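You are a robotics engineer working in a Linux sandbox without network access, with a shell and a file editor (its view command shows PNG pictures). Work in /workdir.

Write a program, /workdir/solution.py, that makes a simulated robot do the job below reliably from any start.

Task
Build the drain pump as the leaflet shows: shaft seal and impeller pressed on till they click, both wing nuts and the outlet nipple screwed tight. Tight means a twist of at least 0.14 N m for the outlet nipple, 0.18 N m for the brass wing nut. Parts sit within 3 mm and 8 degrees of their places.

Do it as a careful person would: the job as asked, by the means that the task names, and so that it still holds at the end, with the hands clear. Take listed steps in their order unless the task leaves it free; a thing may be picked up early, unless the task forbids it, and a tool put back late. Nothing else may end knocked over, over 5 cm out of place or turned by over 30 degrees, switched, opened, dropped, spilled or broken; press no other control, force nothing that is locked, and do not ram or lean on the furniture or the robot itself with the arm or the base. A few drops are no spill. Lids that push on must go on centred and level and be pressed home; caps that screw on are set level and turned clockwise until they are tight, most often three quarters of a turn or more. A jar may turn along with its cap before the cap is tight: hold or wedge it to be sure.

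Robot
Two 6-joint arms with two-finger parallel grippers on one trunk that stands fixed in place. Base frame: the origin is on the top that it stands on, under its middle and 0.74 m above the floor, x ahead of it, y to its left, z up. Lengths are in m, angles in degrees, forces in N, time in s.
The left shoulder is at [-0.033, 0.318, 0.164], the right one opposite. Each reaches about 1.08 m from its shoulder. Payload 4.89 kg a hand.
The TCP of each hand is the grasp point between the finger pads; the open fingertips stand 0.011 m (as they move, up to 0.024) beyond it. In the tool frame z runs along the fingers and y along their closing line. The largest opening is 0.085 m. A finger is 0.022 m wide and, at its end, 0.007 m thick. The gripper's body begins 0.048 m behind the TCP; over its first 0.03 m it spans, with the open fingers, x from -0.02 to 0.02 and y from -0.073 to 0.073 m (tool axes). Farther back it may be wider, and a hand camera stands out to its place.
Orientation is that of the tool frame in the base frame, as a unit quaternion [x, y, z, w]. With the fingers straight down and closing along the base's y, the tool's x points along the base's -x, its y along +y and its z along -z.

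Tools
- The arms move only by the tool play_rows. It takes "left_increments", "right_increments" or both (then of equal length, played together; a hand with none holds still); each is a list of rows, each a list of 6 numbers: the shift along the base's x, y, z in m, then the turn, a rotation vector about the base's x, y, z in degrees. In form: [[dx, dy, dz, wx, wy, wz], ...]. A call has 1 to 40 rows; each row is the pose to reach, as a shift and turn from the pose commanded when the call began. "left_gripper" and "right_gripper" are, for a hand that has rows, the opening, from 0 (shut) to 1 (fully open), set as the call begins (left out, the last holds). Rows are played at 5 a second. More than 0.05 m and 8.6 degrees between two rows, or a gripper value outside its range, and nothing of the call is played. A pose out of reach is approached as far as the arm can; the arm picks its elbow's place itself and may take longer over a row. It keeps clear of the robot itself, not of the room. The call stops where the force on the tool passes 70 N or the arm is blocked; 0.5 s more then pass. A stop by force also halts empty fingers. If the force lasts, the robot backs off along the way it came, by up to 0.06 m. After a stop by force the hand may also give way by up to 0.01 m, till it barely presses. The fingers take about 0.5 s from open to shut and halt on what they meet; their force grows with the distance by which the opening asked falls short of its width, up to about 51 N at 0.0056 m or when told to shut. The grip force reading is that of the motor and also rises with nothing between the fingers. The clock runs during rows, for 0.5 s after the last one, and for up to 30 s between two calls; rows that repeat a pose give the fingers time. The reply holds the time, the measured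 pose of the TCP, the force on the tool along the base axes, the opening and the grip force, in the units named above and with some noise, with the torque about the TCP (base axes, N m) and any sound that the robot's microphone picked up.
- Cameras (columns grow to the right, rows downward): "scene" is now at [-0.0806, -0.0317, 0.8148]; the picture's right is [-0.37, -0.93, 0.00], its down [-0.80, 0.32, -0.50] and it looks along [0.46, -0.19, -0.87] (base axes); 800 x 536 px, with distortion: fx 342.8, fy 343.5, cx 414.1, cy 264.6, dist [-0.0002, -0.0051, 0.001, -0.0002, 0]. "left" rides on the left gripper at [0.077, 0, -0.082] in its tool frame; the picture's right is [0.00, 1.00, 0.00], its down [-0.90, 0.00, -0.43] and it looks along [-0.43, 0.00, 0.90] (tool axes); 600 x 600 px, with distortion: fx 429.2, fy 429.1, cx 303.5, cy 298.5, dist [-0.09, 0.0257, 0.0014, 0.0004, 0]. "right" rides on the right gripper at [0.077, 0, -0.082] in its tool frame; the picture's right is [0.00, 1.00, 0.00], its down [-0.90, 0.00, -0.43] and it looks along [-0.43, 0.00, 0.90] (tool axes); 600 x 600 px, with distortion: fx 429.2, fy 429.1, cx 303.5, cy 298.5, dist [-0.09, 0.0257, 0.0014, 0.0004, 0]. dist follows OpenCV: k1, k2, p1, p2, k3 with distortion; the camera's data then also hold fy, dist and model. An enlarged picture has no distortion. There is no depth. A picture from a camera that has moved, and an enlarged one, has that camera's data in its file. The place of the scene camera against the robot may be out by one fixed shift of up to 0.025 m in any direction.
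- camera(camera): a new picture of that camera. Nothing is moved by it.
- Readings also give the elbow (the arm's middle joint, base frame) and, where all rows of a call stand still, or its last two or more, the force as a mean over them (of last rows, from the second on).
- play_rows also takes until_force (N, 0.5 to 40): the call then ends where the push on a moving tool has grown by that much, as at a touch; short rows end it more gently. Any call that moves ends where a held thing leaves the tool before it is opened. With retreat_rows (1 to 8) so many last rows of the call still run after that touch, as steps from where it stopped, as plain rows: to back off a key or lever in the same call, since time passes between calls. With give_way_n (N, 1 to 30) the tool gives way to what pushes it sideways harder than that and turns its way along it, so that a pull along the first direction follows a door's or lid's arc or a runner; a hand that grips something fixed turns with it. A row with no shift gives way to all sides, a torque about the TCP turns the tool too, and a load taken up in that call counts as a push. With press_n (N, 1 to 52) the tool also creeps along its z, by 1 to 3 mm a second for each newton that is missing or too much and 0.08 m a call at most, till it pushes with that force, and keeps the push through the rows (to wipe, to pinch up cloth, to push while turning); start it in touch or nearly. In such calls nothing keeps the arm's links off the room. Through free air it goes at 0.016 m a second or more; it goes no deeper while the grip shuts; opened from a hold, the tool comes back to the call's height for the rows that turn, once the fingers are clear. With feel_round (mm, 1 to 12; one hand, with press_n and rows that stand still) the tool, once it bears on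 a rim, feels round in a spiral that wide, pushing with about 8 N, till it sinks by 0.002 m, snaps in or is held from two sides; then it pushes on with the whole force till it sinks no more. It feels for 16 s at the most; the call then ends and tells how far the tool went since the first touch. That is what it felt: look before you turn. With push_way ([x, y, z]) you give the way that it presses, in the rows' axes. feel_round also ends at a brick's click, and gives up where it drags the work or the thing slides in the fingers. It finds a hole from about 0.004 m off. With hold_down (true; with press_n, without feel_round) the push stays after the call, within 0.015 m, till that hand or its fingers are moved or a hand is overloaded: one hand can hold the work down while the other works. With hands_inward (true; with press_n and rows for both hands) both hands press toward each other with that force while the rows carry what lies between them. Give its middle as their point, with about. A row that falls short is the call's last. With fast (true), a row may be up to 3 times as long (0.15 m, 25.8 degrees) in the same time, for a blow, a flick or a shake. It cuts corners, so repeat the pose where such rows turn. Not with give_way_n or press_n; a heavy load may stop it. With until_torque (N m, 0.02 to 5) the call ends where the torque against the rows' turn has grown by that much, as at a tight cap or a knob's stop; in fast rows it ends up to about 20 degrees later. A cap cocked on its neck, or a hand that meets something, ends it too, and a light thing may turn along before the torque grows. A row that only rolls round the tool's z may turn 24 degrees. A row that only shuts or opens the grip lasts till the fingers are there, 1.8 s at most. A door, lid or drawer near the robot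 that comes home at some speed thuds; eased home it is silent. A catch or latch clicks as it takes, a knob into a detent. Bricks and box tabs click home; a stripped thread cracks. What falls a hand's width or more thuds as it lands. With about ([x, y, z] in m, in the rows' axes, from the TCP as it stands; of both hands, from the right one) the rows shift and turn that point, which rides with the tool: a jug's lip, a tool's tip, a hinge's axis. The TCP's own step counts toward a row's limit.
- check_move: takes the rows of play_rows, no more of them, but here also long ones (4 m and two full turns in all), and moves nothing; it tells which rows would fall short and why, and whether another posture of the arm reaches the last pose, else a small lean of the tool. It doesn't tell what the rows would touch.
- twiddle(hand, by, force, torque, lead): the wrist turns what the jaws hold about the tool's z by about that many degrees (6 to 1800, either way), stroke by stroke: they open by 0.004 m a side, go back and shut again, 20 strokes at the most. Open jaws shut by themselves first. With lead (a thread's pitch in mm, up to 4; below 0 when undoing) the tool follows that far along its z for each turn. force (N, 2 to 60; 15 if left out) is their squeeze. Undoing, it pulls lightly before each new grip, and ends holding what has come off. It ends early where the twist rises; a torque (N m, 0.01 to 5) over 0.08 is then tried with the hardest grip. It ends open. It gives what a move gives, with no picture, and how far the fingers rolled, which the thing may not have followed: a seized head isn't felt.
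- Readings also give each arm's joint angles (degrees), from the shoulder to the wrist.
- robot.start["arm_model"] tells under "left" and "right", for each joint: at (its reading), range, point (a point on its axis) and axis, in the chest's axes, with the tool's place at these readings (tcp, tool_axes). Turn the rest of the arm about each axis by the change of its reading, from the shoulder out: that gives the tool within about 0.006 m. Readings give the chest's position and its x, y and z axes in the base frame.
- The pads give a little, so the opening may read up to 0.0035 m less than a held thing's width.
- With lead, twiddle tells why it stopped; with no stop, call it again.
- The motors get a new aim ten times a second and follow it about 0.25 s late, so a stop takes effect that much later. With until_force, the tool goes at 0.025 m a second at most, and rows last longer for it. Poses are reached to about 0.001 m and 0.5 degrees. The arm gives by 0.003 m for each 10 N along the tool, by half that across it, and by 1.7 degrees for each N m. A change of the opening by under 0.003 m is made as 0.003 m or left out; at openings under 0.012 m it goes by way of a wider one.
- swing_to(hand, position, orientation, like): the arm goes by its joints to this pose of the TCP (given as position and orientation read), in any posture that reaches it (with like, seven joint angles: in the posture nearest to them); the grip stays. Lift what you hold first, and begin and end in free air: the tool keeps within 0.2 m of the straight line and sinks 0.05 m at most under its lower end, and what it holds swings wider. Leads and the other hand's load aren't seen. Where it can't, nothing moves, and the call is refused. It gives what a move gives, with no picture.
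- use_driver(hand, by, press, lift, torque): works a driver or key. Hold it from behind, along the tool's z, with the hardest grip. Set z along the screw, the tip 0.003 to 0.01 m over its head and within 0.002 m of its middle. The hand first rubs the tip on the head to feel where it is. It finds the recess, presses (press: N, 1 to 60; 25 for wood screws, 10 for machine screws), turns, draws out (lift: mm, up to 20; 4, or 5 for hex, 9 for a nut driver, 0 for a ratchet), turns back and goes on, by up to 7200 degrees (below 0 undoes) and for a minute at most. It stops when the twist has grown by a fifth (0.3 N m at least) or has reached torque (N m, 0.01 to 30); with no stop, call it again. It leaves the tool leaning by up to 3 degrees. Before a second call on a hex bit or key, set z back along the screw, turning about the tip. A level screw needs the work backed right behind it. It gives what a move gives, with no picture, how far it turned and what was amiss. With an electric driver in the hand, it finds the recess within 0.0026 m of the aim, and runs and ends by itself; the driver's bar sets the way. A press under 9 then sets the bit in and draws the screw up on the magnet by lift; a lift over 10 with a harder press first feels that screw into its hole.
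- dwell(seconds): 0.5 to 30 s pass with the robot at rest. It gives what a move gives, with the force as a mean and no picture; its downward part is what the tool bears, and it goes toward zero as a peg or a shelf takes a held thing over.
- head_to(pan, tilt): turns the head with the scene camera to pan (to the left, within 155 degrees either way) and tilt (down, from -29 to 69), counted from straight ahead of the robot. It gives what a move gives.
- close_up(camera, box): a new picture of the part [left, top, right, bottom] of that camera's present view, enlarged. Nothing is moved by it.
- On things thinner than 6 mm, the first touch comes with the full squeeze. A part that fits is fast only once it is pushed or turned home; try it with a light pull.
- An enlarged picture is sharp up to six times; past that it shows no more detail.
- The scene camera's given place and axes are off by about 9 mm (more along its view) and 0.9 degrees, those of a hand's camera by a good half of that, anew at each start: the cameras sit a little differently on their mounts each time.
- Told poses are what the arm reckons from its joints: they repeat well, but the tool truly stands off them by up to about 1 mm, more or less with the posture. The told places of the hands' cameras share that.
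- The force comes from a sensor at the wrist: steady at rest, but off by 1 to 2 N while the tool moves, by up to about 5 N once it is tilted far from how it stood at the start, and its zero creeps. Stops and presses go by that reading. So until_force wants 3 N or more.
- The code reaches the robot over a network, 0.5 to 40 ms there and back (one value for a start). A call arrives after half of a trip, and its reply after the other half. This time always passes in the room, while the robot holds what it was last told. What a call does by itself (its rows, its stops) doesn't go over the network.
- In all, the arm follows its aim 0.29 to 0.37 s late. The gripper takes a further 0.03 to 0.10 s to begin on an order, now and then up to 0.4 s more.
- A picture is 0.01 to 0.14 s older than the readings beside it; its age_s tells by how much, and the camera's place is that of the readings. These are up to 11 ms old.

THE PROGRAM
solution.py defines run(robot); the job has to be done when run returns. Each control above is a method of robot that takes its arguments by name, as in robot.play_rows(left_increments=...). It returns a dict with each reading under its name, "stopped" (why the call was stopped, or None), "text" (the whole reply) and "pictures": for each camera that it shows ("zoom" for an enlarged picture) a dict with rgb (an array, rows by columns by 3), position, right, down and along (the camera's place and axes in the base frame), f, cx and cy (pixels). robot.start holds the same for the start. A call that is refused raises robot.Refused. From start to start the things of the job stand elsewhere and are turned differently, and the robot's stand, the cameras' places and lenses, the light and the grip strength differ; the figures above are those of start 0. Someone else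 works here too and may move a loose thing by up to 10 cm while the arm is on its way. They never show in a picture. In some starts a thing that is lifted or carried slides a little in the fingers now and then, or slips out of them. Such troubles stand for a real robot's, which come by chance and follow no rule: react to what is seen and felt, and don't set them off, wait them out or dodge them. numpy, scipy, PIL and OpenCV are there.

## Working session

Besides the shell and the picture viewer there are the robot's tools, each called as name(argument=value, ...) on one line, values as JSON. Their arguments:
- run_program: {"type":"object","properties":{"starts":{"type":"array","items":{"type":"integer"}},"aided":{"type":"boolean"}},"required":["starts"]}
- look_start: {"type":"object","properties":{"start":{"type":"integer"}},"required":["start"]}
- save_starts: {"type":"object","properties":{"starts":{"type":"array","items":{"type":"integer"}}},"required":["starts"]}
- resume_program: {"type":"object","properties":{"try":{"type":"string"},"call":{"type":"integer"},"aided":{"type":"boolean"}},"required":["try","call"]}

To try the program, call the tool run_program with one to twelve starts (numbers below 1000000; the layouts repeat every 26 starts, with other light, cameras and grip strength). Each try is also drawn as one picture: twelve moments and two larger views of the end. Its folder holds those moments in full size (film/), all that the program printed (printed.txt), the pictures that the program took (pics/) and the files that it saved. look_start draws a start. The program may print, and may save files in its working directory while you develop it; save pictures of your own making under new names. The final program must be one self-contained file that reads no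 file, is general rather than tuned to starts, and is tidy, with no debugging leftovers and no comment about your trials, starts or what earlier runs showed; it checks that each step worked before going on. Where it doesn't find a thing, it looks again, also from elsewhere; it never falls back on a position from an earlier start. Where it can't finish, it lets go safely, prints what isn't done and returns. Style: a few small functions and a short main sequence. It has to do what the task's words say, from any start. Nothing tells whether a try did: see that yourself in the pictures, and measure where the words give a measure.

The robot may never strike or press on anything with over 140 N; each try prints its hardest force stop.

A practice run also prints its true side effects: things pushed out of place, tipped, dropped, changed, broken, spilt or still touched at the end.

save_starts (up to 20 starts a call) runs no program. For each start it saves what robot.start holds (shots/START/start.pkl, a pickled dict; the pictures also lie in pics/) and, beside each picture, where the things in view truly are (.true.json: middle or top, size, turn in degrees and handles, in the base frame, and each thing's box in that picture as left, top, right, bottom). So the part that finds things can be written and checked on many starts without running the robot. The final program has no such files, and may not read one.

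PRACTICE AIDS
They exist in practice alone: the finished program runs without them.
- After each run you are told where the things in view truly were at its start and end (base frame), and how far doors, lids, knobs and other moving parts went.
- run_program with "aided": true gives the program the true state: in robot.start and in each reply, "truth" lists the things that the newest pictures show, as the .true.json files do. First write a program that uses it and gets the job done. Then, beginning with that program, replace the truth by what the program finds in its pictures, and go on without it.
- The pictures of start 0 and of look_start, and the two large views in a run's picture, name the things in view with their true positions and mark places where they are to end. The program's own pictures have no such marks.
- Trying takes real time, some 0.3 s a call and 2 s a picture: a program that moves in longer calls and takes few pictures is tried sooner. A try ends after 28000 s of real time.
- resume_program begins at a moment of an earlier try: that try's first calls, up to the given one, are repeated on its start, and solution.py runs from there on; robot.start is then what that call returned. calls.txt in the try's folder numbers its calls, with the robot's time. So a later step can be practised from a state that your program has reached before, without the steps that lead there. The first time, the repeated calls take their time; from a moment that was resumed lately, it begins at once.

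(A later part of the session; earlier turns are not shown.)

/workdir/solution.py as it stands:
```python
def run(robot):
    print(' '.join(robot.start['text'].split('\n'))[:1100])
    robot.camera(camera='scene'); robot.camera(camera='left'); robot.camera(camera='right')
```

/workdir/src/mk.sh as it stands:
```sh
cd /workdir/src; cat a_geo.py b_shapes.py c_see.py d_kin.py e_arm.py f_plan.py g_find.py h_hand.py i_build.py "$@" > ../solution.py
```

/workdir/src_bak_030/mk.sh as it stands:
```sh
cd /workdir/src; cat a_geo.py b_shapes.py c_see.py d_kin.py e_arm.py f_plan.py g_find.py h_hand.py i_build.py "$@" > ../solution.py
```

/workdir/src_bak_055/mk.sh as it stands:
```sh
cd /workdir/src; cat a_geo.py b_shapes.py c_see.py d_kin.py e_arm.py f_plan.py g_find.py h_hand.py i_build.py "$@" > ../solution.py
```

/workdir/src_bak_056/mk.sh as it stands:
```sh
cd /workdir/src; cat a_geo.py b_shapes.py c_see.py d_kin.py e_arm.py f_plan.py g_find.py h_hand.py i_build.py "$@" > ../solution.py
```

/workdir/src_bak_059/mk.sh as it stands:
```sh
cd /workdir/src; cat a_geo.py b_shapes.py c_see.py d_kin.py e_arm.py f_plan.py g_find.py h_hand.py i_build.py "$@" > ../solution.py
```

View /tmp/m.png

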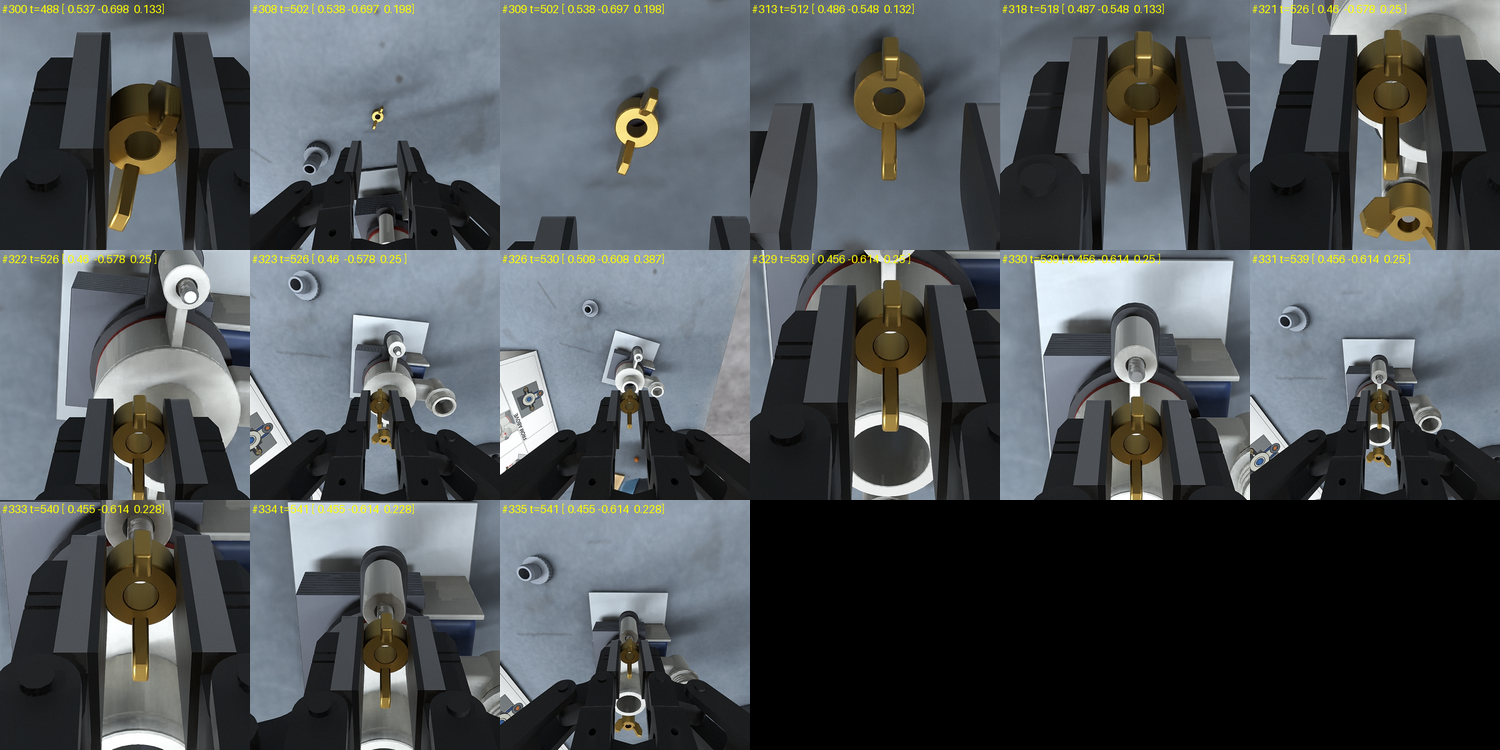

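```bash
cd /workdir && sh src/mk.sh && wc -l solution.py && ls src
```

```text
2108 solution.py
a_geo.py
b_shapes.py
c_see.py
d_kin.py
e_arm.py
f_plan.py
g_find.py
h_hand.py
i_build.py
mk.sh
x_dbg.py
x_exp.py
y.py
z.py
```

```bash
cd /workdir && cat src/i_build.py
```

```text
# ---------------------------------------------------------------- putting parts on the pump

SEAL_SEAT, IMPELLER_SEAT, RING_SEAT, HOUSING_SEAT = (0, 0, 71), (0, 0, 83), (0, 0, 65.5), (0, 0, 71.2)
NUT_SEATS, BALL_SEAT, NIPPLE_SEAT = ((-STUD, 0, 102.4), (STUD, 0, 102.4)), (0, OUTLET, 96), (0, OUTLET, 103)
SHAFT_TOP, STUD_TOP, OUTLET_TOP = 93.7, 111, 113.2
ANY_TURN = range(0, 360, 10)


def on_pump(bench, seat, height=None):
    """The pose of a seat (mm in the motor's frame), or of the place at another height over it."""
    return bench.pump.pose @ frame(np.array([*seat[:2], seat[2] if height is None else height]) * MM)


def sees_pump(bench, seat, reach, turns=(0,)):
    """Measures the pump from the builder's hand, most closely round a seat; tells whether it is there."""
    arm = bench.builder
    views = [bench.look(arm, on_pump(bench, seat)[:3, 3], 0.045), bench.look(arm)]
    for view in views:
        view.screens = [arm.held] if arm.held else []
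    return track(views, bench.pump, reach, turns)


def hover(bench, seat, hold, turns, roll=None, width=None):
    """Goes high over a seat, with the wrist near a roll if one is given, and finds the pump; gives the turn taken."""
    arm = bench.builder
    for _ in range(3):
        high = on_pump(bench, seat, bench.pump.shape.height / MM + 15)
        poses = np.array([high @ spin(turn) @ inv(hold) for turn in turns])
        costs = 0 if roll is None else abs(joints_for(arm.hand, poses)[:, 5] - roll) / 10
        options = [[backed(pose), pose] for pose in poses]
        plan = choose(bench, arm, options, costs, width or arm.width, arm.load, [bench.pump])
        if not plan:
            raise Trouble('the hand cannot get over the pump')
        go(bench, plan, plan.poses[-1], width)
        if arm.held:
            check_hold(bench, arm)
        if sees_pump(bench, seat, 0.02, range(-20, 21, 2)):
            return heading(inv(high) @ plan.poses[-1] @ hold)
        lose(bench, bench.pump)
        survey(bench, ['motor'])
        if not bench.named('motor'):
            bench.things.append(bench.pump)
        bench.pump = bench.named('motor')[0]
    raise Trouble('the pump could not be measured')


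def line_up(bench, seat, entry, turns=ANY_TURN, roll=None):
    """Brings the held part level over its seat, just above the height at which it first touches."""
    arm = bench.builder
    turn = spin(hover(bench, seat, arm.hold, turns, roll))
    arm.line(on_pump(bench, seat, entry + 8) @ turn @ inv(arm.hold))
    check_hold(bench, arm, closely=True)
    if not sees_pump(bench, seat, 0.002):
        raise Trouble(f'the {arm.held.name} could not be lined up')
    arm.line(on_pump(bench, seat, entry + 2.5) @ turn @ inv(arm.hold))


def sink(arm, height, force=5):
    """Lowers the held part to rest at a height (mm), feeling round for the hole if it stands on the rim."""
    lower(arm, height * MM, force)
    if arm.held.pose[2, 3] > (height + 6) * MM:
        arm.play(np.zeros((4, 6)), press_n=8, feel_round=3)
        arm.lift(3 * MM)
        lower(arm, height * MM, force)
    if arm.held.pose[2, 3] > (height + 2.5) * MM:
        raise Trouble(f'the {arm.held.name} does not go down to its seat')


def add(bench, part, seat):
    """Makes a part a piece of the pump; one whose turn is not fixed counts as a plain post."""
    pump, kind, shape = bench.pump, part.kind, part.shape
    if kind.period in (60, 180):
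        shape = Shape(solids=[post(shape.radius / MM, 0, shape.height / MM)])
    pump.shape = pump.shape.plus(shape, np.array(seat) * MM)
    pump.kind = pump.kind._replace(shape=pump.shape)
    if part.name in ('impeller', 'housing'):
        skin, *circles = ((radius, height + seat[2]) for radius, height in (kind.skin, *kind.circles))
        pump.kind = pump.kind._replace(circles=circles, skin=skin, tint=kind.tint)


def stand_motor(bench):
    bench.pump = make_handy(bench, 'motor')


def lay_on_shaft(bench, name, seat):
    fetch(bench, name)
    bench.builder.clicks = 0
    line_up(bench, seat, SHAFT_TOP)
    sink(bench.builder, seat[2] + 1)
    add(bench, release(bench.builder), seat)


def press_home(bench, seat, height):
    """Presses on a part of this height (mm) on the shaft, with the fingers astride the shaft, till it clicks."""
    arm, width = bench.builder, 0.009
    tips = inv(rise(fingertips(width)) @ DOWN)
    turn = spin(hover(bench, seat, tips, ANY_TURN, width=width))
    arm.line(on_pump(bench, seat, max(seat[2] + height, SHAFT_TOP) + 6) @ turn @ inv(tips))
    arm.lift((seat[2] + height - 3) * MM - (arm.pose @ tips)[2, 3], 0.0025, until_force=5)
    for force in (25, 38, 52):
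        arm.play(np.zeros((8, 6)), press_n=force)
        if arm.clicks:
            break
    arm.lift(0.04)
    if not arm.clicks:
        raise Trouble('there was no click')


def red_on_seat(bench):
    """The share of the ring's seat that the builder's camera sees as red."""
    seat, shares = on_pump(bench, RING_SEAT), []
    view = bench.look(bench.builder, seat[:3, 3], 0.04)
    view.screens = [bench.pump]
    for radius in (25.4, 28):
        points = carry(seat, rim(radius, 5)[:, :3] * MM)
        red, green, _ = view.colours(points[None])[0].T
        shown = view.shows(points)
        shares.append(np.sum(shown & (2 * np.log(red / green) > 0.4)) / max(shown.sum(), 12))
    return min(shares)


def settle_ring(bench, turn):
    """Centres a ring that hangs askew, from inside and from outside, and presses it down."""
    arm, above = bench.builder, 115
    turn = spin(hover(bench, RING_SEAT, inv(rise(fingertips(0.03)) @ DOWN), (turn, turn + 180), width=0.03))
    for first, then, height in ((12, 35, 97.5), (74, 58.6, 66.5), (50, 50, 69)):
        start = on_pump(bench, RING_SEAT, above) @ turn @ rise(fingertips(then * MM)) @ DOWN
        arm.line(start, width=first * MM)
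        arm.lift((height - above) * MM, 0.005, until_force=6)
        arm.grip(then * MM)
        arm.grip(first * MM)
        arm.line(start)
    arm.lift(0.025, width=0.07)


def lay_ring(bench):
    """Lets the ring down over the impeller, held by its wall with the fingers away from the studs, and settles it."""
    arm = bench.builder
    if not bench.named('ring'):
        hover(bench, RING_SEAT, inv(rise(0.04) @ DOWN), ANY_TURN, width=OPEN)
    if bench.named('ring') or red_on_seat(bench) < 0.1:
        fetch(bench, 'ring')
        level = heading(inv(arm.hold) @ DOWN)
        line_up(bench, RING_SEAT, 103, (-level, 180 - level))
        lower(arm, 0.097, force=4)
        lose(bench, release(arm))
    bench.loose['ring'] = 1
    for turn in (45, 135, 45, 135):
        share = red_on_seat(bench)
        if share > 0.96:
            bench.loose['ring'] = 0
            return add(bench, Thing(KINDS['ring'], frame()), RING_SEAT)
        if share > 0.1:
            settle_ring(bench, turn)
    raise Trouble('the ring does not lie round the boss')


def lay_housing(bench):
    fetch(bench, 'housing')
    line_up(bench, HOUSING_SEAT, STUD_TOP, (0,))
    sink(bench.builder, HOUSING_SEAT[2], force=10)
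    add(bench, release(bench.builder), HOUSING_SEAT)


def lay_ball(bench):
    arm = bench.builder
    fetch(bench, 'ball')
    line_up(bench, BALL_SEAT, OUTLET_TOP)
    lower(arm, (OUTLET_TOP - GRIPS['ball'].tips) * MM, force=4)
    ball = release(arm)
    ball.pose = on_pump(bench, BALL_SEAT, BALL_SEAT[2] + 7)
    if not tinted(bench.look(arm, ball.middle, 0.02), ball):
        raise Trouble('the ball does not lie in the outlet')
    add(bench, ball, BALL_SEAT)


# ---------------------------------------------------------------- screwing

class Thread(NamedTuple):
    """In mm: the heights at which the part first touches and at which it rests on the thread, and the pitch.
    grip is how it is held to be turned."""
    entry: float
    start: float
    pitch: float
    grip: Grip


THREADS = {'nut': Thread(STUD_TOP, 108.5, 1, Grip(11.2, 2.8, 38)),
           'nipple': Thread(OUTLET_TOP + 1, 114, 4, Grip(8, 33.8, 44))}
FIRST_STROKE = 310
SNUG_TWIST, NUT_TWIST, NIPPLE_TWIST = 0.13, 0.26, 0.24


def turning(degrees, step, depth=0.0):
    """Rows that turn the tool clockwise by so much, at a depth under where it stands."""
    angles = np.linspace(0, degrees, int(np.ceil(abs(degrees) / step)) + 1)[1:]
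    return np.c_[np.zeros((len(angles), 2)), 0 * angles - depth, np.zeros((len(angles), 2)), -angles]


def upward_force(arm):
    arm.play(np.zeros((3, 6)))
    return arm.reading('wrist_force')[2]


def start_thread(bench, name, seat):
    """Sets a part on its thread and turns it till a light pull shows that it has caught."""
    arm, thread = bench.builder, THREADS[name]
    fetch(bench, name)
    line_up(bench, seat, thread.entry, roll=-160)
    free = upward_force(arm)
    sink(arm, thread.start)
    stroke = min(FIRST_STROKE, LIMITS[5, 1] - 5 - arm.joints[5])
    rows = turning(stroke, 8.2, 2 * MM)
    rows[:, 2] += rows[:, 5] / 360 * (thread.pitch + 0.7) * MM
    arm.play(np.vstack([(0, 0, -2 * MM, 0, 0, 0), rows]), about=(arm.held.pose - arm.pose)[:3, 3].tolist())
    for _ in range(4):
        arm.lift(2.5 * MM)
        pull = free - upward_force(arm)
        if pull > 3:
            break
    else:
        raise Trouble(f'the {name} did not catch its thread')
    arm.lift(-0.3 * MM * pull)
    part = release(arm)
    part.turned = stroke
    bench.screws[seat] = part
    add(bench, part, seat)


def get_round(bench, seat):
    """Puts the open fingers round the part on a thread, with room for the wrist to turn."""
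    arm, part = bench.builder, bench.screws[seat]
    grip = THREADS[part.name].grip
    turns = heading(inv(bench.pump.pose) @ part.pose) + np.arange(0, 360, part.kind.period or 15)
    turn = hover(bench, seat, inv(grasp(grip)), turns, -110, grip.opening * MM)
    part.pose = on_pump(bench, seat, part.pose[2, 3] / MM) @ spin(turn)
    views = [bench.look(arm, part.middle, 0.03)]
    if not track(views, part, 0.001, range(-36, 37, 3), (0.001, 0.001, 0.0015, 0, 0, 10)):
        raise Trouble(f'the {part.name} is not on its thread')
    turn = heading(inv(bench.pump.pose) @ part.pose) if part.kind.period else turn
    reach_round(arm, part, on_pump(bench, seat, part.pose[2, 3] / MM) @ spin(turn) @ grasp(grip))
    return part


def let_go_of(arm, part):
    grip = THREADS[part.name].grip
    part.pose = arm.pose @ inv(grasp(grip))
    arm.grip(grip.opening * MM)
    arm.lift(0.045)


def run_down(bench, seat, degrees):
    """Spins a part down its thread by half turns, till it has turned so far in all or begins to resist."""
    arm, lean_on = bench.builder, 4 * MM
    part = get_round(bench, seat)
    thread = THREADS[part.name]
    while True:
        by, before = min(degrees - part.turned, 180), arm.pose
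        end = (0, 0, -thread.pitch * MM * by / 360, 0, 0, -by)
        rows = np.vstack([np.zeros((3, 6)), (0, 0, -lean_on, 0, 0, 0), turning(by, 22.5, lean_on), end, end])
        stopped = arm.play(rows, 0, until_torque=0.2)
        part.turned += (heading(before) - heading(arm.pose) + 90) % 360 - 90
        if stopped or part.turned > degrees - 10:
            return let_go_of(arm, part)
        arm.play(np.vstack([np.zeros((3, 6)), turning(-180, 22.5)]), thread.grip.opening * MM)


def tighten(bench, seat, most, target):
    """Turns a part on, by so many degrees at most, leaning on it so that the pump stays; tells whether it is tight."""
    arm, lean_on = bench.builder, 7 * MM
    part = get_round(bench, seat)
    turned, twist = 0, 0.0
    upward_force(arm)
    free = arm.reading('ft_torque')[2]
    arm.grip(0)
    arm.lift(-lean_on)
    while twist < target and turned < most:
        step = np.clip(90 * (target - twist), 4, 20) if turned else 4
        rows = turning(step, 10)
        arm.play(np.vstack([rows, rows[-1], rows[-1]]))
        turned, twist = turned + step, max(twist, arm.reading('ft_torque')[2] - free)
    arm.play([(0, 0, 0, 0, 0, 2 * twist)] * 2)
    arm.lift(lean_on)
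    let_go_of(arm, part)
    return twist >= target


def tighten_nuts(bench):
    """Tightens the nuts by turns, so that the housing stays level: till one is snug, then till both are tight."""
    tight = []
    for seat in NUT_SEATS[::-1] * 8:
        tight.append(tighten(bench, seat, 120, NUT_TWIST if any(tight) else SNUG_TWIST))
        if sum(tight) > 2 and all(tight[-2:]):
            return
    raise Trouble('the wing nuts do not get tight')


def tighten_nipple(bench):
    if not any(tighten(bench, NIPPLE_SEAT, 200, NIPPLE_TWIST) for _ in range(4)):
        raise Trouble('the nipple does not get tight')


# ---------------------------------------------------------------- the job

def raise_hands(bench):
    for arm in (bench.builder, bench.helper):
        wake(arm)


def find_parts(bench):
    """Finds the parts, and notes the area of the table that they and the robot stand on."""
    look_with_head(bench)
    for arm in (bench.builder, bench.helper):
        look_with_hand(bench, arm)
    survey(bench, GRIPS, looks=14)
    survey(bench, ['motor'])
    feet = [thing.balls[thing.balls[:, 2] < 0.02, :2] for thing in bench.things]
    sides = ConvexHull(np.vstack([FEET, *feet])).equations
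    bench.ground = GROUND[(GROUND[:, :2] @ sides[:, :2].T + sides[:, 2] < -0.02).all(1)]


def free_hands(bench):
    """Draws the hands back; what they still hold is set down, what they lost is to be searched for."""
    for arm in (bench.builder, bench.helper):
        if arm.holding:
            set_down(bench, arm)
        arm.line(backed(arm.pose), 0.012)
        if arm.held:
            bench.loose[arm.held.name] += 1
            lose(bench, release(arm))


def recover(bench):
    """Gets ready to try a step again; a pump that is still open is stood ready anew."""
    free_hands(bench)
    if bench.pump and bench.loose['ring']:
        stand_motor(bench)


def withdraw(bench):
    """Ends with the hands empty and high; what cannot be carried to a free spot is let down where it is."""
    for _ in range(2):
        with contextlib.suppress(Trouble):
            free_hands(bench)
    for arm in (bench.builder, bench.helper):
        with contextlib.suppress(Trouble):
            if arm.holding:
                lower(arm, 0)
                release(arm)
            arm.lift(max(0.3 - arm.pose[2, 3], 0))


def attempt(bench, step, *details):
    """Does a step, trying again where it goes wrong."""
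    for tries in range(12):
        try:
            if tries:
                recover(bench)
            return step(bench, *details)
        except Trouble as trouble:
            print(f'Setback: {trouble}.')
            last = trouble
    raise last


STEPS = (('raise the hands', raise_hands),
         ('find the parts', find_parts),
         ('stand the motor ready', stand_motor),
         ('put the seal on', lay_on_shaft, 'seal', SEAL_SEAT),
         ('press the seal home', press_home, SEAL_SEAT, 12),
         ('put the impeller on', lay_on_shaft, 'impeller', IMPELLER_SEAT),
         ('press the impeller home', press_home, IMPELLER_SEAT, 13),
         ('lay the ring round the boss', lay_ring),
         ('put the housing on', lay_housing),
         ('start the first wing nut', start_thread, 'nut', NUT_SEATS[0]),
         ('run the first wing nut down', run_down, NUT_SEATS[0], 1870),
         ('start the second wing nut', start_thread, 'nut', NUT_SEATS[1]),
         ('run the second wing nut down', run_down, NUT_SEATS[1], 1870),
         ('tighten the wing nuts', tighten_nuts),
         ('put the ball in', lay_ball),
         ('start the nipple', start_thread, 'nipple', NIPPLE_SEAT),
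         ('run the nipple down', run_down, NIPPLE_SEAT, 800),
         ('tighten the nipple', tighten_nipple))


def run(robot):
    bench, steps = Bench(robot), list(STEPS)
    try:
        while steps:
            attempt(bench, *steps[0][1:])
            steps.pop(0)
        print('The pump is built.')
    except (Trouble, robot.Refused) as trouble:
        print(f'Gave up: {trouble}. Not done: {"; ".join(step[0] for step in steps)}.')
    withdraw(bench)
```

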